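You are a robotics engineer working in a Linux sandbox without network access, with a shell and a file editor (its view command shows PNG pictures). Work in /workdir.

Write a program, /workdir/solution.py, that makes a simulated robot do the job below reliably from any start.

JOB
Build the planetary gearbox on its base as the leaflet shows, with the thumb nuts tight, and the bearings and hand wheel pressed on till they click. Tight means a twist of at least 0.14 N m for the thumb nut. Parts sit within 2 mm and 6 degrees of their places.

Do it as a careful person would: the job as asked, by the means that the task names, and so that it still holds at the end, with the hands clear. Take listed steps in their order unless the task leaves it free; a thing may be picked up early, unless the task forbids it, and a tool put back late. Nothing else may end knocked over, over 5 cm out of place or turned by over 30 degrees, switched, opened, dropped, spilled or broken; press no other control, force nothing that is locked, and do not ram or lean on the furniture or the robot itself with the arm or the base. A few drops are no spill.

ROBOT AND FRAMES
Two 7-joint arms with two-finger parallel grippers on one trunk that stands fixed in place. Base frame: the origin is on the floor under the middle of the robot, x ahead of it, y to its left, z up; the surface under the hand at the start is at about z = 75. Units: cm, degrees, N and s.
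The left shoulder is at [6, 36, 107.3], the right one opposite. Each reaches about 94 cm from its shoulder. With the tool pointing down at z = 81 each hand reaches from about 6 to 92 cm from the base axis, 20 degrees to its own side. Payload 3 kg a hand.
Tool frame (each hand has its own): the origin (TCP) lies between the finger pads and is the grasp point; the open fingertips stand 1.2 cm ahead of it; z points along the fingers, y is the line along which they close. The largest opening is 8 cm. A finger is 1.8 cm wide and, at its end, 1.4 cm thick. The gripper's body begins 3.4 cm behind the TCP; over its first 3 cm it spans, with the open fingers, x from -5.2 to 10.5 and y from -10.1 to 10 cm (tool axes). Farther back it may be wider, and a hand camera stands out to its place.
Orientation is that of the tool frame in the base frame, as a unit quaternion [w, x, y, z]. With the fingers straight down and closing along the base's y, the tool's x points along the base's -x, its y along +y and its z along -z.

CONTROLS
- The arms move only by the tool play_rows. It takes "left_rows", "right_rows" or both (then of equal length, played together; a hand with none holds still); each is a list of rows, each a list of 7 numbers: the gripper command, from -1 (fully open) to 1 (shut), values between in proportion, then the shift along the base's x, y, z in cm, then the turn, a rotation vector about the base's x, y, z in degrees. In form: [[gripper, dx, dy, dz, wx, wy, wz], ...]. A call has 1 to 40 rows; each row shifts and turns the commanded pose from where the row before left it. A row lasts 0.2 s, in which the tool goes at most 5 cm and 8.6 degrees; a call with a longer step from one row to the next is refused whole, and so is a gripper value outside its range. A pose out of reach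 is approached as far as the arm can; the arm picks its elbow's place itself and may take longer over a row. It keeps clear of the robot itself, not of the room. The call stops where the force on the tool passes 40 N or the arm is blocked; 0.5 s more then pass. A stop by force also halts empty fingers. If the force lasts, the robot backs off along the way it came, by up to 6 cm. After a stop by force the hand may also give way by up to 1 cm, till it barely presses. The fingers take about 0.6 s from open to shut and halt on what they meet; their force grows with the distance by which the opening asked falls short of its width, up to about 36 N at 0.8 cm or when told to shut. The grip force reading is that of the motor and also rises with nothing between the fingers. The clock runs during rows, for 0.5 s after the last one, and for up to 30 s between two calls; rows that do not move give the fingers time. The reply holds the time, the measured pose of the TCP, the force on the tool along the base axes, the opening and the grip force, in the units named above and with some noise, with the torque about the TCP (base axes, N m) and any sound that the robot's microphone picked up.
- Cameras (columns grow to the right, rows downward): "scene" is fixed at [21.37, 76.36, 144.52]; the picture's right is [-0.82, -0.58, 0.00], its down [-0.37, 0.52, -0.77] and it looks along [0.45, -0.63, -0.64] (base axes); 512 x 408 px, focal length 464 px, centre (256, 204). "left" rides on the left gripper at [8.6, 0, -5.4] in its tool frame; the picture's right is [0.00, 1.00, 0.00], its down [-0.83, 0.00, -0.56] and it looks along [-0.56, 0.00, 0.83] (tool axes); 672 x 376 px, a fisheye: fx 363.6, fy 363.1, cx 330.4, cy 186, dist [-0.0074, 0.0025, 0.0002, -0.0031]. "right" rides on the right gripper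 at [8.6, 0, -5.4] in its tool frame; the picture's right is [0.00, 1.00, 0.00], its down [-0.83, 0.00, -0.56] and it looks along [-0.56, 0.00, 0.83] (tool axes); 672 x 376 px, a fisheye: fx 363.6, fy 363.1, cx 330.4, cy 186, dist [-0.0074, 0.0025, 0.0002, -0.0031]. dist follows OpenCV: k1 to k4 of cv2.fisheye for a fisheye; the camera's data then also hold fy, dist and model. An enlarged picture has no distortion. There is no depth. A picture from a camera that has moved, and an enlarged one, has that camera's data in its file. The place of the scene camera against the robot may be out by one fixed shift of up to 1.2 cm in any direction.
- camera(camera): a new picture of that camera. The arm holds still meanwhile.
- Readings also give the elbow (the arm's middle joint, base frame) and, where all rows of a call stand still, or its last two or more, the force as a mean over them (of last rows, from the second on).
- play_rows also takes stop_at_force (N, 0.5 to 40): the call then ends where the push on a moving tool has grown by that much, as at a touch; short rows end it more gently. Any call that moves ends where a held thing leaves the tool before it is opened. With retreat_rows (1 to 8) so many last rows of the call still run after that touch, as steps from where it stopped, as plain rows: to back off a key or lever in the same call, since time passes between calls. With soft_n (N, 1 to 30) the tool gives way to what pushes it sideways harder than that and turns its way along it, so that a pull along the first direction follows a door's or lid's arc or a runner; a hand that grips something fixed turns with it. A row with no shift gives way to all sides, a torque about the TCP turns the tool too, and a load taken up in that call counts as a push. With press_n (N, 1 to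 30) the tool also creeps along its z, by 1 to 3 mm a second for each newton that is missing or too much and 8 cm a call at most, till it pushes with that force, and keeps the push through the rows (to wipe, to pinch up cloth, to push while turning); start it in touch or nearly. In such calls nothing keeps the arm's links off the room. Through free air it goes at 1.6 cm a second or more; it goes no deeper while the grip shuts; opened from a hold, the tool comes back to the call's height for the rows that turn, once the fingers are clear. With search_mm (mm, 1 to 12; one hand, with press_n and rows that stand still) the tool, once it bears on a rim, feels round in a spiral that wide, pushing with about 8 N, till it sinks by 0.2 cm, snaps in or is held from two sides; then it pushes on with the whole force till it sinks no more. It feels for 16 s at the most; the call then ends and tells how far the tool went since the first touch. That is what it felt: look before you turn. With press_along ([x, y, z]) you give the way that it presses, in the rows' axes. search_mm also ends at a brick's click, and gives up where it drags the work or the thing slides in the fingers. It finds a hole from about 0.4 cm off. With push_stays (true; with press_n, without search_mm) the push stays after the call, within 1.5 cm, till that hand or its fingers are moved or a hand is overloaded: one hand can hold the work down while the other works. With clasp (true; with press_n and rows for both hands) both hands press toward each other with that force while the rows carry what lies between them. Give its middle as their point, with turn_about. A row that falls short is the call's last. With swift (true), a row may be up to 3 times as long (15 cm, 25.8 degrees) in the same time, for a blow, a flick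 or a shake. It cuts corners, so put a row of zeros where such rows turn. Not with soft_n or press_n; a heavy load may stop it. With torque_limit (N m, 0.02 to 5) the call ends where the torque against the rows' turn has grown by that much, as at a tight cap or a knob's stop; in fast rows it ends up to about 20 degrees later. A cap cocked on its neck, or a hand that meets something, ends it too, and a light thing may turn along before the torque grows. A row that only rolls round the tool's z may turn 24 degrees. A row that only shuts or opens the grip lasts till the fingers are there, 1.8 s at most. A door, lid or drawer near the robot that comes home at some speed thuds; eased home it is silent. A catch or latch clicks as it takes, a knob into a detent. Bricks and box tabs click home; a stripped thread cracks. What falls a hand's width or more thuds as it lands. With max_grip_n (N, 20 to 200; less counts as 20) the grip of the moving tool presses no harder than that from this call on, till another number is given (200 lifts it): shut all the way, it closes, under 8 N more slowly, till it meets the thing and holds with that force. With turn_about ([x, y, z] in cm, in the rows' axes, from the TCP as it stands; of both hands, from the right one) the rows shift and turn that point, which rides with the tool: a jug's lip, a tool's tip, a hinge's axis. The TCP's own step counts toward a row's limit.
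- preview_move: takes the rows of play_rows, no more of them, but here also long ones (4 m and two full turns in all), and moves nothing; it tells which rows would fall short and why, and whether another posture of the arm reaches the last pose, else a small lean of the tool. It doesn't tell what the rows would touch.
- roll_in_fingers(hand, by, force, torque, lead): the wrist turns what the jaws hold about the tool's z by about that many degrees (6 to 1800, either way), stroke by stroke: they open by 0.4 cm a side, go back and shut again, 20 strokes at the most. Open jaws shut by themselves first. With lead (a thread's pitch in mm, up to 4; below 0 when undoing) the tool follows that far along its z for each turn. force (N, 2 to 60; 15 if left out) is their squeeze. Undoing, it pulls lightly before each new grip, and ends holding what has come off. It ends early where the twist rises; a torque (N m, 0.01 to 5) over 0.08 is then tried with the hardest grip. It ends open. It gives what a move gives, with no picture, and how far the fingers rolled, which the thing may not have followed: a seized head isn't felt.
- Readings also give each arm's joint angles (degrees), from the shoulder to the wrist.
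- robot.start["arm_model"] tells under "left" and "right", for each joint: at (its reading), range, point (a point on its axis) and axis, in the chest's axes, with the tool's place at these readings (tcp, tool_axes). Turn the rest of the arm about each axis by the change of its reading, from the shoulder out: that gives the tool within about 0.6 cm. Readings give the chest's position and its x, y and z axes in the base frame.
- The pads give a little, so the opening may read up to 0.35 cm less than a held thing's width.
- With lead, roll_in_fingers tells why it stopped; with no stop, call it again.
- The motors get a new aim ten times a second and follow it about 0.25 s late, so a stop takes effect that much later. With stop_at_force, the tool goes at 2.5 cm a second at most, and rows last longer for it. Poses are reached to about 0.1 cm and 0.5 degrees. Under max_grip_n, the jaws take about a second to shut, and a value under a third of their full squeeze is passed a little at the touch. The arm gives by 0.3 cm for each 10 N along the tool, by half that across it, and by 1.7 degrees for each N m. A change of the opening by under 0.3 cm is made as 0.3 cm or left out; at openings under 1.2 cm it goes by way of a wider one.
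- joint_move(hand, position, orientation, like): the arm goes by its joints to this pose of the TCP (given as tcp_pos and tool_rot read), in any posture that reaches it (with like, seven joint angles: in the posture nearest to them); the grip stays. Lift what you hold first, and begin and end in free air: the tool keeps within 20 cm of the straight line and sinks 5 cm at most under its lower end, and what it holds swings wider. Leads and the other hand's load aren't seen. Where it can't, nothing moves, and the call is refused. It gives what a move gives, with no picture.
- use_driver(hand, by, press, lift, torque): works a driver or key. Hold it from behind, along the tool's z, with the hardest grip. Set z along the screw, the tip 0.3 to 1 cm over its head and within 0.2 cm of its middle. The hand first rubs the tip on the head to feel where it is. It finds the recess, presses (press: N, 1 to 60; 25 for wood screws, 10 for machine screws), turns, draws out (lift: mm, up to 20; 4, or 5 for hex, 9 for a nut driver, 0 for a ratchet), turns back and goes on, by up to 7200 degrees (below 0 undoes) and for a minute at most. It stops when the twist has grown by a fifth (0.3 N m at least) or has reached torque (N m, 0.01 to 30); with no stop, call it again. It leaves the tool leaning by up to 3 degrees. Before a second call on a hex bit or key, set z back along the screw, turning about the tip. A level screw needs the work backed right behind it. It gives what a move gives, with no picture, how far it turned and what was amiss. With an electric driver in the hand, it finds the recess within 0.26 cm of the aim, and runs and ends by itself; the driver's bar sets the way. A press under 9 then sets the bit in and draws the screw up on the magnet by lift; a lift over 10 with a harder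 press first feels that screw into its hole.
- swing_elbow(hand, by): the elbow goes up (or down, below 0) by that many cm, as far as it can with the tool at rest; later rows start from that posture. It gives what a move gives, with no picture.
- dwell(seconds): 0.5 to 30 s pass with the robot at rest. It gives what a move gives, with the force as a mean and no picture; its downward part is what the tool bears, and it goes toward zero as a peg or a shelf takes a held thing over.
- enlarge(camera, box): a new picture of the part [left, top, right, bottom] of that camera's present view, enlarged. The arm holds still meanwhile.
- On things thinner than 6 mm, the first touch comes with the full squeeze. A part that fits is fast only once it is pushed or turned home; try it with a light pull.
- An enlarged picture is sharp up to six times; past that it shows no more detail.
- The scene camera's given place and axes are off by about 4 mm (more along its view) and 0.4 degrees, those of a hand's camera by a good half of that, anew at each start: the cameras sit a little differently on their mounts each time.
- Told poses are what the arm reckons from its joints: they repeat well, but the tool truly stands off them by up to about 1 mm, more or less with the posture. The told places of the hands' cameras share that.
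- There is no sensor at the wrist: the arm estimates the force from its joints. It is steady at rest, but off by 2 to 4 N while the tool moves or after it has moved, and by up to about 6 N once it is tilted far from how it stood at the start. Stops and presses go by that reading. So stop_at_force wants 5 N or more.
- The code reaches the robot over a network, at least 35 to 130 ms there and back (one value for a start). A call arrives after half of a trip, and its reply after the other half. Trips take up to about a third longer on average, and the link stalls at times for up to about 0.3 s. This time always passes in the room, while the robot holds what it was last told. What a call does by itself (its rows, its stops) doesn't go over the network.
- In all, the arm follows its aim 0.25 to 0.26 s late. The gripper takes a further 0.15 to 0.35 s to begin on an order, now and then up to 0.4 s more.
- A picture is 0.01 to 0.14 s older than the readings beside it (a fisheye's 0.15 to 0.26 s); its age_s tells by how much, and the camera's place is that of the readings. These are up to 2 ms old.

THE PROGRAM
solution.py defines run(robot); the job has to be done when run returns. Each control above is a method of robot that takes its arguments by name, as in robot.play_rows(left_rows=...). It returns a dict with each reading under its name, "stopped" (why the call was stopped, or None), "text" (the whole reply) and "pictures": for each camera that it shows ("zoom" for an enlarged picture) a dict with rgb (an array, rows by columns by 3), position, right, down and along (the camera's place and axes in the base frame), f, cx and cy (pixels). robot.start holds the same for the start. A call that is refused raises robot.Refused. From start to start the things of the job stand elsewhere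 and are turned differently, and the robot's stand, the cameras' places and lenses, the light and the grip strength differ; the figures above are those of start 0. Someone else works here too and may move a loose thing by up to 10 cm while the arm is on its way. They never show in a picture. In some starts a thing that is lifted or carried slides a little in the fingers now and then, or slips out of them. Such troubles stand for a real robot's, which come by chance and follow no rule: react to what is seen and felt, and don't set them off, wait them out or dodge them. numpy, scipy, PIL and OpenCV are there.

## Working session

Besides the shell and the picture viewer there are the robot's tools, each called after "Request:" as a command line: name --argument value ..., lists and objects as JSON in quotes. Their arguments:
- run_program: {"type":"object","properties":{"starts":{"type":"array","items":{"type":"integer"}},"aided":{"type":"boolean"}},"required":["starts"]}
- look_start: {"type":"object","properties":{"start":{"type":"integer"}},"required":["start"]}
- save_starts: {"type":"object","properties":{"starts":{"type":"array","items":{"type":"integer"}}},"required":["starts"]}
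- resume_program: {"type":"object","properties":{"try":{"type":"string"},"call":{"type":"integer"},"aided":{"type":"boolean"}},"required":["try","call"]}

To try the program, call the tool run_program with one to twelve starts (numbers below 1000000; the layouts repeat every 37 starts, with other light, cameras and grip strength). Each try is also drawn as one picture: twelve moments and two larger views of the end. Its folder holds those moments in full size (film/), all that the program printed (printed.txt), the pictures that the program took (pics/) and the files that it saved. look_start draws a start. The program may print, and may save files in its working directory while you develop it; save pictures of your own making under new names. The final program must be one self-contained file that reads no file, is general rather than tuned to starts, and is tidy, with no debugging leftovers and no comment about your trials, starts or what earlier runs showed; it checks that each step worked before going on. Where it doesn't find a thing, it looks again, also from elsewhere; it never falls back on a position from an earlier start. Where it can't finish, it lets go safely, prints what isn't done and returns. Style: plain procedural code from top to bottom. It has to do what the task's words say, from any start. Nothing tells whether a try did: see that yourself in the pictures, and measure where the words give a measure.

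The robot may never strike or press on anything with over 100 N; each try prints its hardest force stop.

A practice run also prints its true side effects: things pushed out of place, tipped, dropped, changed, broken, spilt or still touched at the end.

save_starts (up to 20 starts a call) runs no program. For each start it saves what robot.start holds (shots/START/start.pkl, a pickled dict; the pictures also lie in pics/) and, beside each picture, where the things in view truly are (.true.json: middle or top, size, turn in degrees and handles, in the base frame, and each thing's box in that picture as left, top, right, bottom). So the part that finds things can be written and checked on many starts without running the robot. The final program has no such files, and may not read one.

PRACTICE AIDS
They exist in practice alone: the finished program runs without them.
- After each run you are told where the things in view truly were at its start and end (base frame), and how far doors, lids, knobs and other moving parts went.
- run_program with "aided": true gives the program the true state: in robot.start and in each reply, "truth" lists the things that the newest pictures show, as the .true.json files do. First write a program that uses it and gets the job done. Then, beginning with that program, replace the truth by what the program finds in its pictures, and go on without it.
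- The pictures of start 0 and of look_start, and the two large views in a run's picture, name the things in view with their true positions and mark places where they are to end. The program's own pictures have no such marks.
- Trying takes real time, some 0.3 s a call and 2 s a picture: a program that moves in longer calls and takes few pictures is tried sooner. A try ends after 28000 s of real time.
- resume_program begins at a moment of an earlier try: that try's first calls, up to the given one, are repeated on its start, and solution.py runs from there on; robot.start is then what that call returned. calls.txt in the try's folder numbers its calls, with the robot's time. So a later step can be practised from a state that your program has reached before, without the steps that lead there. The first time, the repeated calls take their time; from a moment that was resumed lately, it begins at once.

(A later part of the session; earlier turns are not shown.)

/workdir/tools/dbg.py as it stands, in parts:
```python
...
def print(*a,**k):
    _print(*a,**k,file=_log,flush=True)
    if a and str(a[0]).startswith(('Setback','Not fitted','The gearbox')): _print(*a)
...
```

```bash
cd /workdir && ls runs/034_start20 runs/034_start20/film | head -40; ls runs/034_start20/pics | tail -5; cat runs/034_start20/printed.txt | tail -5; cp solution.py tmp/solution_034.py
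```

```text
runs/034_start20:
calls.txt
film
film.png
pics
printed.txt
solution.py

runs/034_start20/film:
00_0s.png
01_63s.png
02_115s.png
03_207s.png
04_358s.png
05_497s.png
06_758s.png
07_1040s.png
08_1281s.png
09_1499s.png
10_1843s.png
11_2138s.png
983_zoom.png
988_zoom.json
988_zoom.png
999_zoom.json
999_zoom.png
The thumb nut bears 0.27 N m.
The thumb nut bears 0.21 N m.
The thumb nut bears 0.29 N m.
The hand wheel has clicked.
The gearbox is built.
```

View /workdir/runs/034_start26/film.png

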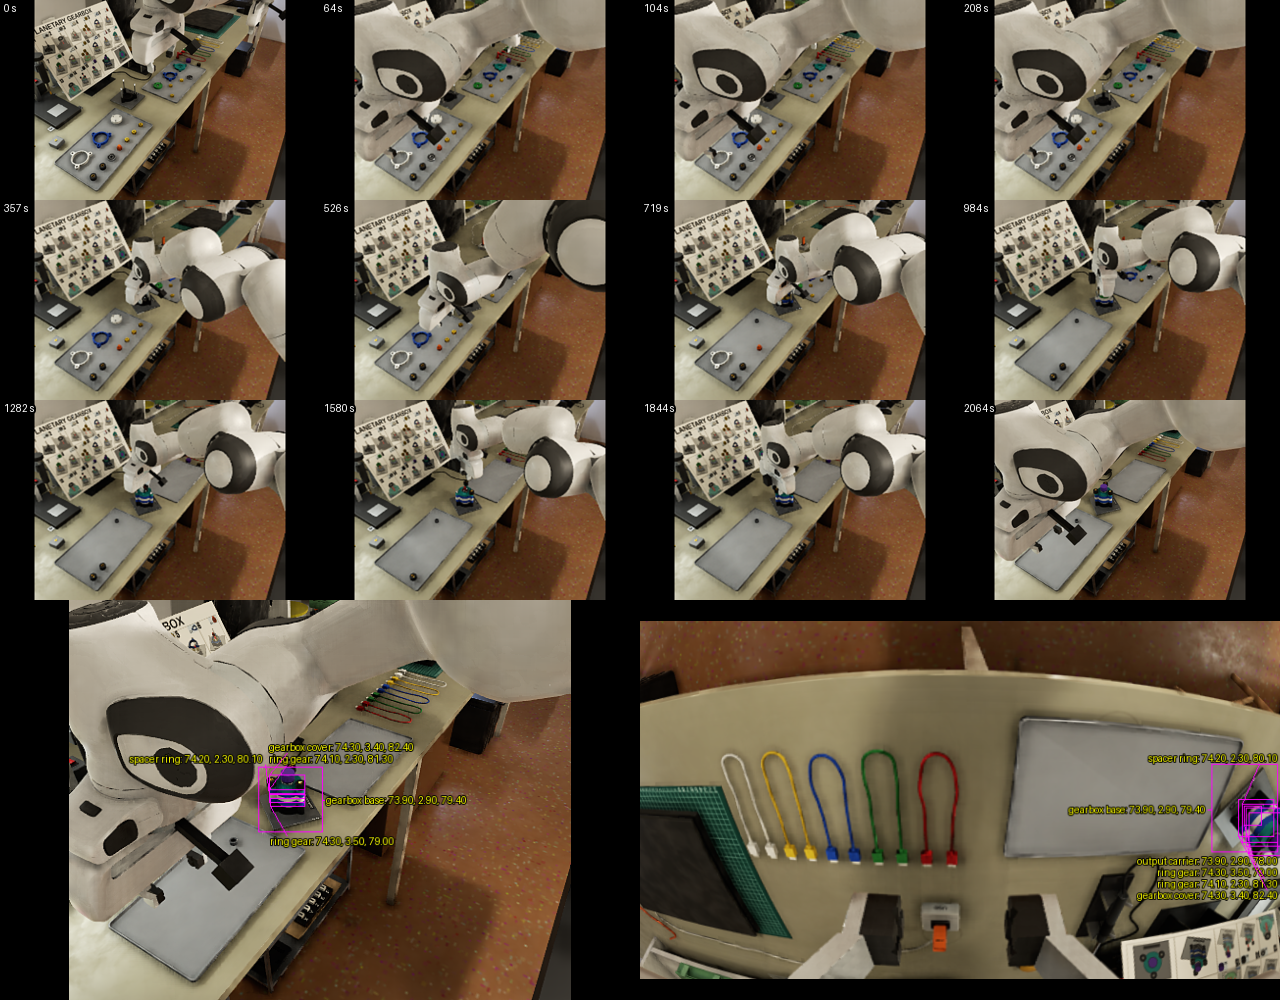

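```bash
cd /workdir && cat > tools/ends.py <<'EOF'
import sys,glob,os
from PIL import Image, ImageDraw
run=sys.argv[1]; ds=sorted(glob.glob(f'runs/{run}_start*'))
S=400; cols=4; rows=(len(ds)+cols-1)//cols
sh=Image.new('RGB',(S*cols,S*rows))
for i,d in enumerate(ds):
    f=max(glob.glob(d+'/pics/*_zoom.png'),key=lambda p:int(os.path.basename(p).split('_')[0]))
    im=Image.open(f).convert('RGB').resize((S,S)); ImageDraw.Draw(im).text((4,4),d.split('_')[-1],fill=(255,255,0))
    sh.paste(im,(S*(i%cols),S*(i//cols)))
sh.save(f'tmp/ends_{run}.png')
EOF
python3 tools/ends.py 034
```

```text
(no output)
```

View /workdir/tmp/ends_034.png

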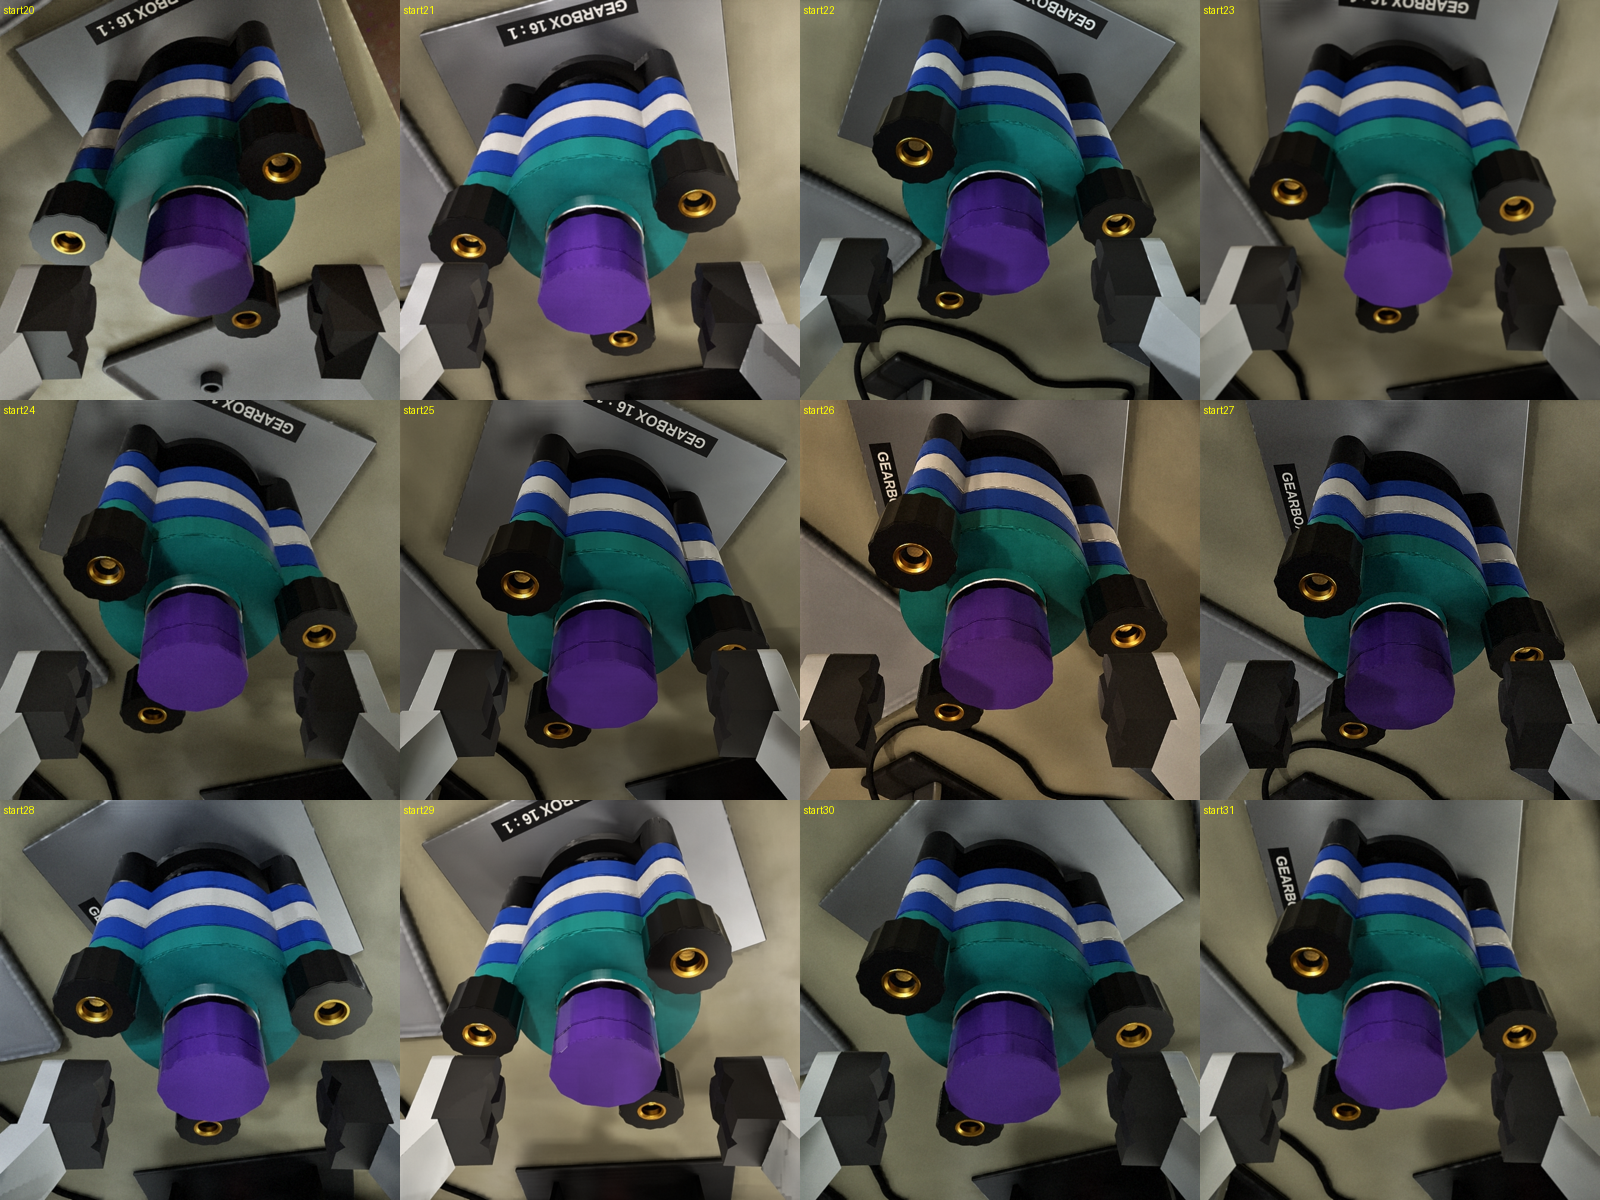

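```bash
cd /workdir && head -5 runs/034_start22/calls.txt | cut -c1-250; for s in 21 22 23 25; do echo == $s; grep -n -i "stop\|heard\|thud" runs/034_start$s/calls.txt | grep -v "stop_at_force" | cut -c1-220 | head -20; done
```

```text
1 2.0 s play_rows
2 3.1 s dwell
3 4.8 s play_rows
4 5.9 s dwell
5 6.0 s enlarge
== 21
== 22
== 23
== 25
```

Request:
run_program --starts '[32,33,34,35,36]' --aided false

```text
start 32: the program ran to its end; ended at 2128 s after 1468 calls; force stops 0; side effects: none; picture: runs/035_start32/film.png
truly, at the start (base frame, cm): gearbox base middle [86.4, 14.4, 79.4], turned -76.0 degrees; output carrier middle [82.7, 30.3, 76.9], turned -90.0 degrees; upper carrier middle [77.1, -1.4, 76.4], turned -58.0 degrees; planet gear middle [73.0, 36.4, 76.0], turned -90.0 degrees; planet gear middle [72.9, 31.9, 76.0], turned -73.0 degrees; planet gear middle [72.9, 27.4, 76.0], turned -56.0 degrees; ring gear middle [82.6, 40.8, 76.0], turned -90.0 degrees; planet gear middle [71.0, 2.0, 76.0], turned -90.0 degrees; planet gear middle [74.8, -8.3, 76.0], turned -93.0 degrees; planet gear middle [71.0, -7.0, 76.0], turned -56.0 degrees; ring gear middle [80.7, -11.5, 76.0], turned -90.0 degrees; sun gear middle [73.0, 40.9, 76.5], turned -90.0 degrees; input gear middle [85.7, -29.9, 77.1], turned -166.0 degrees; spacer ring middle [82.7, 51.3, 76.0], turned -90.0 degrees; gearbox cover middle [80.7, -22.0, 75.9], turned -90.0 degrees; large bearing middle [73.0, 45.4, 75.8], turned -90.0 degrees
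truly, at the end (base frame, cm): gearbox base middle [79.0, 16.4, 79.4], turned -59.0 degrees; output carrier middle [79.0, 16.4, 78.0], turned 180.0 degrees; upper carrier middle [79.0, 16.3, 80.6], turned -106.0 degrees; planet gear middle [77.6, 17.2, 78.9], turned -85.0 degrees; planet gear middle [78.9, 14.8, 78.9], turned -161.0 degrees; planet gear middle [80.4, 17.2, 78.9], turned 80.0 degrees; ring gear middle [79.0, 15.8, 79.0], turned -179.0 degrees; planet gear middle [80.5, 15.9, 81.2], turned 89.0 degrees; planet gear middle [77.8, 15.2, 81.2], turned -73.0 degrees; planet gear middle [78.6, 17.9, 81.2], turned 48.0 degrees; ring gear middle [79.5, 16.7, 81.3], turned -59.0 degrees; sun gear middle [79.0, 16.3, 79.4], turned -102.0 degrees; input gear middle [79.0, 16.4, 82.7], turned 76.0 degrees; spacer ring middle [79.6, 16.8, 80.1], turned -59.0 degrees; gearbox cover middle [79.5, 16.7, 82.4], turned -59.0 degrees; large bearing middle [79.0, 16.4, 76.9], turned -165.0 degrees
Setback: there is no room for the fingers on the gearbox
The bearing has clicked.
The bearing has clicked.
The thumb nut bears 0.23 N m.
The thumb nut bears 0.29 N m.
The thumb nut bears 0.21 N m.
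The hand wheel has clicked.
The gearbox is built.

start 33: the program ran to its end; ended at 2045 s after 1309 calls; force stops 0; side effects: none; picture: runs/035_start33/film.png
truly, at the start (base frame, cm): gearbox base middle [74.3, 0.2, 79.4], turned -169.0 degrees; output carrier middle [73.6, 17.7, 76.9], turned -94.0 degrees; upper carrier middle [75.8, -16.0, 76.4], turned -90.0 degrees; planet gear middle [64.2, 24.3, 76.0], turned -94.0 degrees; planet gear middle [63.9, 19.8, 76.0], turned -77.0 degrees; planet gear middle [63.7, 15.3, 76.0], turned -60.0 degrees; ring gear middle [74.1, 28.2, 76.0], turned -94.0 degrees; planet gear middle [66.0, -13.0, 76.0], turned -90.0 degrees; planet gear middle [66.0, -17.5, 76.0], turned -73.0 degrees; planet gear middle [69.6, -20.0, 76.0], turned 160.0 degrees; ring gear middle [75.7, -26.5, 76.0], turned -90.0 degrees; sun gear middle [64.5, 28.8, 76.5], turned -94.0 degrees; input gear middle [66.0, -26.5, 77.5], turned -90.0 degrees; spacer ring middle [74.8, 38.7, 76.0], turned -94.0 degrees; gearbox cover middle [75.7, -37.0, 75.9], turned -90.0 degrees; large bearing middle [64.8, 33.3, 75.8], turned -94.0 degrees
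truly, at the end (base frame, cm): gearbox base middle [72.6, 0.6, 79.4], turned -168.0 degrees; output carrier middle [72.6, 0.6, 78.0], turned -45.0 degrees; upper carrier middle [72.6, 0.5, 80.6], turned 155.0 degrees; planet gear middle [73.7, 1.7, 78.9], turned -40.0 degrees; planet gear middle [71.0, 1.0, 78.9], turned -86.0 degrees; planet gear middle [74.2, 0.7, 81.2], turned 38.0 degrees; ring gear middle [73.1, 1.0, 79.0], turned -49.0 degrees; planet gear middle [71.9, -0.9, 81.2], turned -46.0 degrees; planet gear middle [73.0, -1.0, 78.9], turned -4.0 degrees; planet gear middle [71.7, 1.9, 81.2], turned 116.0 degrees; ring gear middle [72.7, -0.1, 81.3], turned -169.0 degrees; sun gear middle [72.6, 0.5, 79.4], turned -111.0 degrees; input gear middle [72.6, 0.6, 82.7], turned -109.0 degrees; spacer ring middle [72.7, -0.1, 80.1], turned -169.0 degrees; gearbox cover middle [73.0, 1.0, 82.4], turned -49.0 degrees; large bearing middle [72.6, 0.6, 76.9], turned -153.0 degrees
The bearing has clicked.
The bearing has clicked.
The thumb nut bears 0.29 N m.
The thumb nut bears 0.17 N m.
The thumb nut bears 0.16 N m.
The hand wheel has clicked.
The gearbox is built.

start 34: the program ran to its end; ended at 2219 s after 1502 calls; force stops 0; side effects: none; picture: runs/035_start34/film.png
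truly, at the start (base frame, cm): gearbox base middle [79.5, 15.1, 79.4], turned -85.0 degrees; output carrier middle [81.9, 32.9, 76.9], turned -84.0 degrees; upper carrier middle [80.8, -1.0, 76.4], turned -90.0 degrees; planet gear middle [71.6, 37.9, 76.0], turned -84.0 degrees; planet gear middle [72.1, 33.4, 76.0], turned -67.0 degrees; planet gear middle [72.5, 28.9, 76.0], turned -50.0 degrees; ring gear middle [80.7, 43.4, 76.0], turned -84.0 degrees; planet gear middle [71.0, 2.0, 76.0], turned -90.0 degrees; planet gear middle [72.7, -1.5, 76.0], turned 154.0 degrees; planet gear middle [87.8, -11.3, 75.6], turned 76.0 degrees; ring gear middle [80.7, -11.5, 76.0], turned -90.0 degrees; sun gear middle [71.1, 42.4, 76.5], turned -84.0 degrees; input gear middle [74.6, -9.5, 77.5], turned -9.0 degrees; spacer ring middle [79.7, 53.8, 76.0], turned -84.0 degrees; gearbox cover middle [80.7, -22.0, 75.9], turned -90.0 degrees; large bearing middle [70.7, 46.9, 75.8], turned -84.0 degrees
truly, at the end (base frame, cm): gearbox base middle [78.4, 15.7, 79.4], turned -84.0 degrees; output carrier middle [78.3, 15.7, 78.0], turned -79.0 degrees; upper carrier middle [78.3, 15.6, 80.6], turned -104.0 degrees; planet gear middle [77.8, 14.1, 78.9], turned 159.0 degrees; planet gear middle [79.9, 16.0, 78.9], turned -40.0 degrees; planet gear middle [77.3, 16.9, 78.9], turned -45.0 degrees; ring gear middle [79.0, 15.8, 79.0], turned -84.0 degrees; planet gear middle [79.9, 15.2, 81.2], turned 8.0 degrees; planet gear middle [77.9, 17.2, 81.2], turned 169.0 degrees; planet gear middle [77.2, 14.5, 81.2], turned -155.0 degrees; ring gear middle [79.0, 15.7, 81.3], turned -84.0 degrees; sun gear middle [78.3, 15.6, 79.4], turned -100.0 degrees; input gear middle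 [78.4, 15.6, 82.7], turned -40.0 degrees; spacer ring middle [79.0, 15.8, 80.1], turned -84.0 degrees; gearbox cover middle [79.0, 15.7, 82.4], turned -84.0 degrees; large bearing middle [78.4, 15.7, 76.9], turned 171.0 degrees
The bearing has clicked.
Setback: the ring gear is not where it was
Setback: the upper carrier does not lie as the grip needs it
The bearing has clicked.
The thumb nut bears 0.26 N m.
The thumb nut bears 0.17 N m.
The thumb nut bears 0.17 N m.
The hand wheel has clicked.
The gearbox is built.

start 35: the program ran to its end; ended at 1917 s after 1340 calls; force stops 1, the hardest at 40 N; side effects: none; picture: runs/035_start35/film.png
truly, at the start (base frame, cm): gearbox base middle [76.3, 13.4, 79.4], turned -84.0 degrees; output carrier middle [70.1, 30.4, 76.9], turned -87.0 degrees; upper carrier middle [73.5, -2.9, 76.4], turned -136.0 degrees; planet gear middle [60.1, 35.8, 76.0], turned -87.0 degrees; planet gear middle [60.3, 31.4, 76.0], turned -70.0 degrees; planet gear middle [60.5, 26.9, 76.0], turned -53.0 degrees; ring gear middle [69.5, 40.8, 76.0], turned -87.0 degrees; planet gear middle [61.0, 2.0, 76.0], turned -90.0 degrees; planet gear middle [77.8, -14.1, 75.6], turned 109.0 degrees; planet gear middle [65.2, -3.5, 76.0], turned -71.0 degrees; ring gear middle [70.7, -11.5, 76.0], turned -90.0 degrees; sun gear middle [59.8, 40.3, 76.5], turned -87.0 degrees; input gear middle [62.2, -24.8, 77.5], turned -71.0 degrees; spacer ring middle [69.0, 51.3, 76.0], turned -87.0 degrees; gearbox cover middle [70.7, -22.0, 75.9], turned -90.0 degrees; large bearing middle [59.6, 44.9, 75.8], turned -87.0 degrees
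truly, at the end (base frame, cm): gearbox base middle [76.2, 13.6, 79.4], turned -85.0 degrees; output carrier middle [76.2, 13.5, 78.0], turned -84.0 degrees; upper carrier middle [76.2, 13.5, 80.6], turned 158.0 degrees; planet gear middle [75.5, 12.1, 78.9], turned 167.0 degrees; planet gear middle [77.8, 13.7, 78.9], turned -34.0 degrees; planet gear middle [75.3, 14.8, 78.9], turned -33.0 degrees; ring gear middle [75.9, 12.9, 79.0], turned 155.0 degrees; planet gear middle [75.6, 12.0, 81.2], turned -78.0 degrees; planet gear middle [75.2, 14.8, 81.2], turned -159.0 degrees; planet gear middle [77.8, 13.8, 81.2], turned 44.0 degrees; ring gear middle [76.9, 13.6, 81.3], turned -85.0 degrees; sun gear middle [76.2, 13.6, 79.4], turned 162.0 degrees; input gear middle [76.2, 13.5, 82.7], turned 171.0 degrees; spacer ring middle [76.9, 13.6, 80.1], turned -85.0 degrees; gearbox cover middle [76.9, 13.6, 82.4], turned -85.0 degrees; large bearing middle [76.2, 13.6, 76.9], turned 168.0 degrees
The bearing has clicked.
The bearing has clicked.
The thumb nut bears 0.27 N m.
The thumb nut bears 0.21 N m.
The thumb nut bears 0.26 N m.
The hand wheel has clicked.
The gearbox is built.

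start 36: the program ran to its end; ended at 1876 s after 1320 calls; force stops 0; side effects: none; picture: runs/035_start36/film.png
truly, at the start (base frame, cm): gearbox base middle [81.5, 19.3, 79.4], turned 174.0 degrees; output carrier middle [75.2, 35.7, 76.9], turned -89.0 degrees; upper carrier middle [75.8, 4.0, 76.4], turned -90.0 degrees; planet gear middle [65.3, 41.5, 76.0], turned -89.0 degrees; planet gear middle [65.4, 37.0, 76.0], turned -72.0 degrees; planet gear middle [65.4, 32.5, 76.0], turned -55.0 degrees; ring gear middle [74.9, 46.2, 76.0], turned -89.0 degrees; planet gear middle [66.0, 7.0, 76.0], turned -90.0 degrees; planet gear middle [66.0, 2.5, 76.0], turned -73.0 degrees; planet gear middle [66.0, -2.0, 76.0], turned -56.0 degrees; ring gear middle [73.5, -4.8, 76.0], turned 105.0 degrees; sun gear middle [65.2, 46.0, 76.5], turned -89.0 degrees; input gear middle [69.7, 4.3, 77.5], turned 92.0 degrees; spacer ring middle [74.7, 56.7, 76.0], turned -89.0 degrees; gearbox cover middle [75.7, -17.0, 75.9], turned -90.0 degrees; large bearing middle [65.1, 50.5, 75.8], turned -89.0 degrees
truly, at the end (base frame, cm): gearbox base middle [78.9, 19.4, 79.4], turned 174.0 degrees; output carrier middle [79.0, 19.4, 78.0], turned 179.0 degrees; upper carrier middle [79.0, 19.4, 80.6], turned -79.0 degrees; planet gear middle [80.4, 20.1, 78.9], turned -67.0 degrees; planet gear middle [77.6, 20.2, 78.9], turned -108.0 degrees; planet gear middle [78.9, 17.8, 78.9], turned 135.0 degrees; ring gear middle [78.9, 18.7, 79.0], turned 174.0 degrees; planet gear middle [80.6, 19.7, 81.2], turned 9.0 degrees; planet gear middle [77.9, 20.6, 81.2], turned -71.0 degrees; planet gear middle [78.4, 17.8, 81.2], turned -111.0 degrees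; ring gear middle [78.4, 19.8, 81.3], turned 53.0 degrees; sun gear middle [79.0, 19.4, 79.4], turned -77.0 degrees; input gear middle [79.0, 19.4, 82.7], turned 92.0 degrees; spacer ring middle [79.6, 19.7, 80.1], turned -66.0 degrees; gearbox cover middle [79.6, 19.7, 82.4], turned -67.0 degrees; large bearing middle [78.9, 19.4, 76.9], turned -165.0 degrees
The bearing has clicked.
The bearing has clicked.
The thumb nut bears 0.25 N m.
The thumb nut bears 0.23 N m.
The thumb nut bears 0.25 N m.
The hand wheel has clicked.
The gearbox is built.
```

```bash
cd /workdir && python3 tools/ends.py 035 && cmp solution.py runs/035_start36/solution.py && cmp solution.py runs/034_start20/solution.py && echo same; cat tools/sheet.py; for s in 22 25; do ls runs/034_start$s/pics/*.png | wc -l; done; python3 - <<'EOF'
import json,glob,os
for s in (22,25):
    fs=sorted(glob.glob(f'/workdir/runs/034_start{s}/pics/*_zoom.json'),key=lambda p:int(os.path.basename(p).split('_')[0]))
    print(s,[int(os.path.basename(f).split('_')[0]) for f in fs])
EOF
```

```text
same
import sys,cv2,numpy as np
out=sys.argv[1]; cols=int(sys.argv[2]); sc=float(sys.argv[3]); fs=sys.argv[4:]
ims=[cv2.imread(f) for f in fs]
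h=max(i.shape[0] for i in ims); w=max(i.shape[1] for i in ims)
h=int(h*sc);w=int(w*sc)
rows=(len(ims)+cols-1)//cols
S=np.zeros((rows*h,cols*w,3),np.uint8)
for k,(i,f) in enumerate(zip(ims,fs)):
    i=cv2.resize(i,(int(i.shape[1]*sc),int(i.shape[0]*sc)),interpolation=cv2.INTER_AREA if sc<1 else cv2.INTER_CUBIC)
    cv2.putText(i,f.replace('shots/','').replace('/pics/','/').replace('runs/','')[-28:],(3,14),0,0.45,(0,255,255),1)
    S[k//cols*h:k//cols*h+i.shape[0],k%cols*w:k%cols*w+i.shape[1]]=i
cv2.imwrite(out,S)
220
214
22 [6, 9, 15, 19, 23, 27, 31, 38, 41, 45, 49, 52, 59, 62, 68, 74, 81, 86, 87, 91, 92, 106, 119, 141, 145, 151, 157, 162, 163, 167, 168, 182, 187, 192, 199, 203, 204, 208, 209, 226, 231, 236, 242, 247, 248, 252, 253, 270, 274, 280, 286, 290, 291, 295, 296, 313, 318, 323, 329, 334, 335, 339, 340, 357, 361, 366, 372, 377, 378, 382, 383, 400, 404, 409, 418, 421, 426, 429, 435, 440, 446, 450, 451, 456, 457, 467, 471, 476, 483, 487, 488, 492, 493, 510, 514, 519, 525, 529, 530, 534, 535, 546, 550, 555, 561, 565, 566, 570, 571, 585, 591, 596, 602, 607, 619, 624, 630, 634, 635, 639, 640, 651, 655, 660, 666, 670, 671, 675, 676, 693, 699, 704, 710, 715, 727, 732, 738, 742, 743, 747, 748, 765, 771, 776, 782, 787, 799, 804, 810, 814, 815, 819, 820, 836, 840, 845, 858, 861, 864, 865, 872, 875, 882, 886, 891, 896, 902, 906, 907, 911, 912, 924, 942, 945, 950, 956, 960, 961, 965, 966, 987, 1081, 1084, 1090, 1096, 1100, 1101, 1105, 1106, 1123, 1219, 1224, 1229, 1235, 1240, 1251, 1256, 1262, 1266, 1267, 1271, 1272, 1293, 1388, 1393, 1398, 1404, 1409, 1421, 1426, 1432, 1436, 1437, 1441, 1442, 1453, 1468]
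25 [6, 9, 16, 19, 24, 28, 32, 39, 42, 46, 50, 54, 60, 63, 69, 75, 82, 87, 88, 92, 93, 114, 131, 134, 140, 146, 151, 152, 156, 157, 168, 173, 178, 185, 189, 190, 194, 196, 213, 217, 223, 229, 233, 234, 239, 240, 250, 255, 260, 266, 271, 272, 276, 277, 287, 292, 297, 303, 308, 309, 313, 314, 328, 332, 337, 344, 348, 349, 353, 354, 371, 375, 380, 386, 391, 392, 396, 397, 407, 412, 417, 423, 427, 428, 432, 433, 447, 451, 456, 463, 467, 468, 472, 473, 483, 488, 493, 499, 503, 504, 508, 509, 526, 530, 535, 541, 545, 546, 550, 551, 565, 571, 576, 582, 596, 599, 602, 603, 611, 614, 621, 624, 630, 635, 641, 645, 646, 650, 651, 664, 668, 672, 676, 682, 688, 694, 700, 705, 716, 722, 728, 732, 733, 737, 738, 754, 760, 766, 772, 777, 788, 793, 799, 804, 805, 809, 810, 826, 830, 835, 841, 845, 846, 850, 851, 870, 888, 892, 897, 903, 907, 908, 913, 914, 928, 1031, 1034, 1039, 1045, 1049, 1050, 1054, 1055, 1076, 1178, 1183, 1188, 1195, 1200, 1211, 1216, 1222, 1226, 1227, 1231, 1232, 1246, 1342, 1347, 1352, 1358, 1363, 1374, 1379, 1385, 1389, 1390, 1394, 1395, 1410, 1427]
```

View /workdir/tmp/ends_035.png

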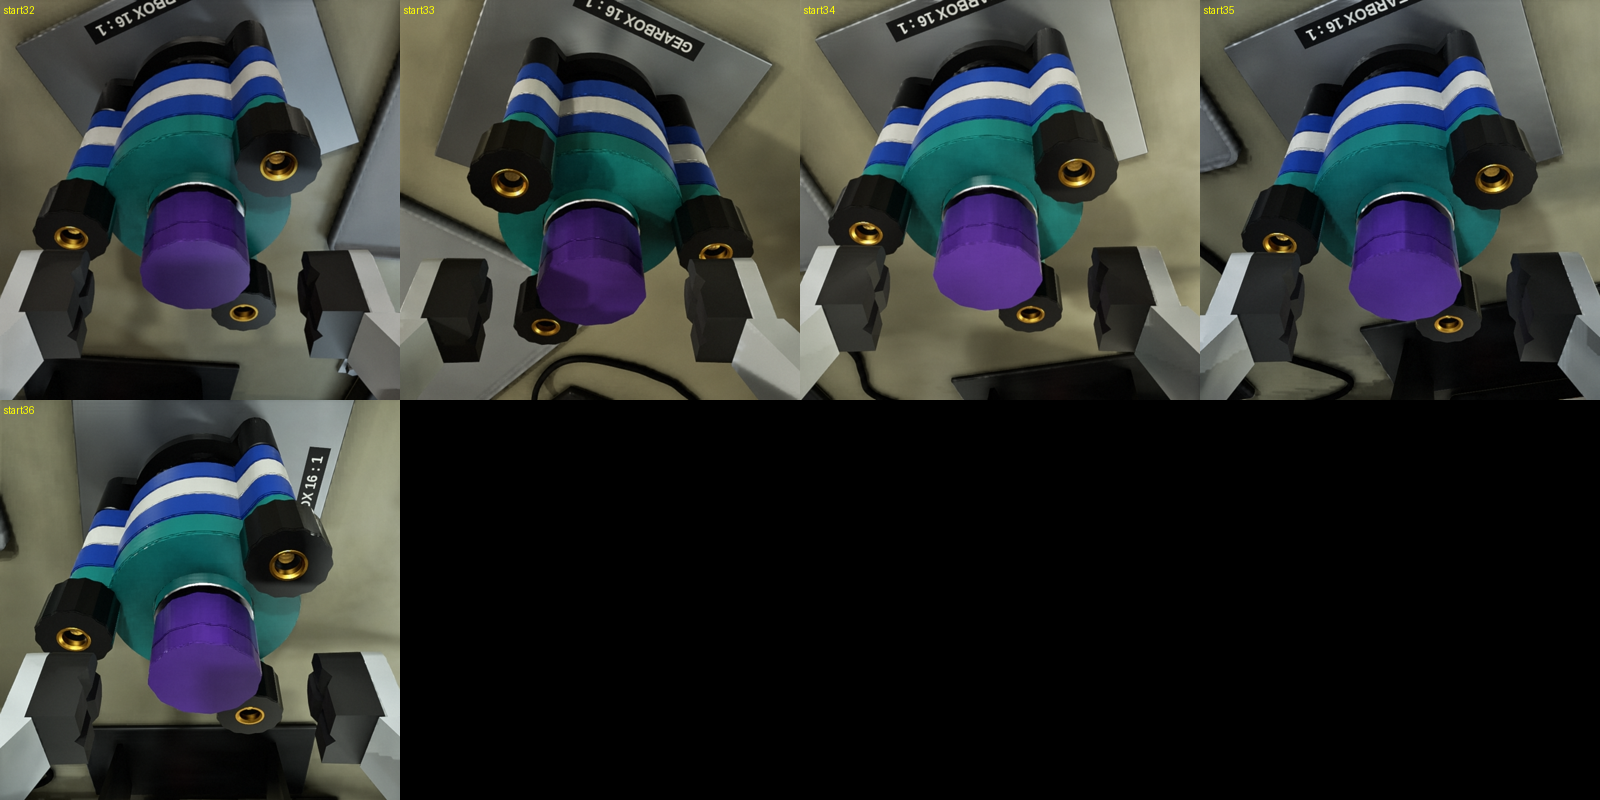

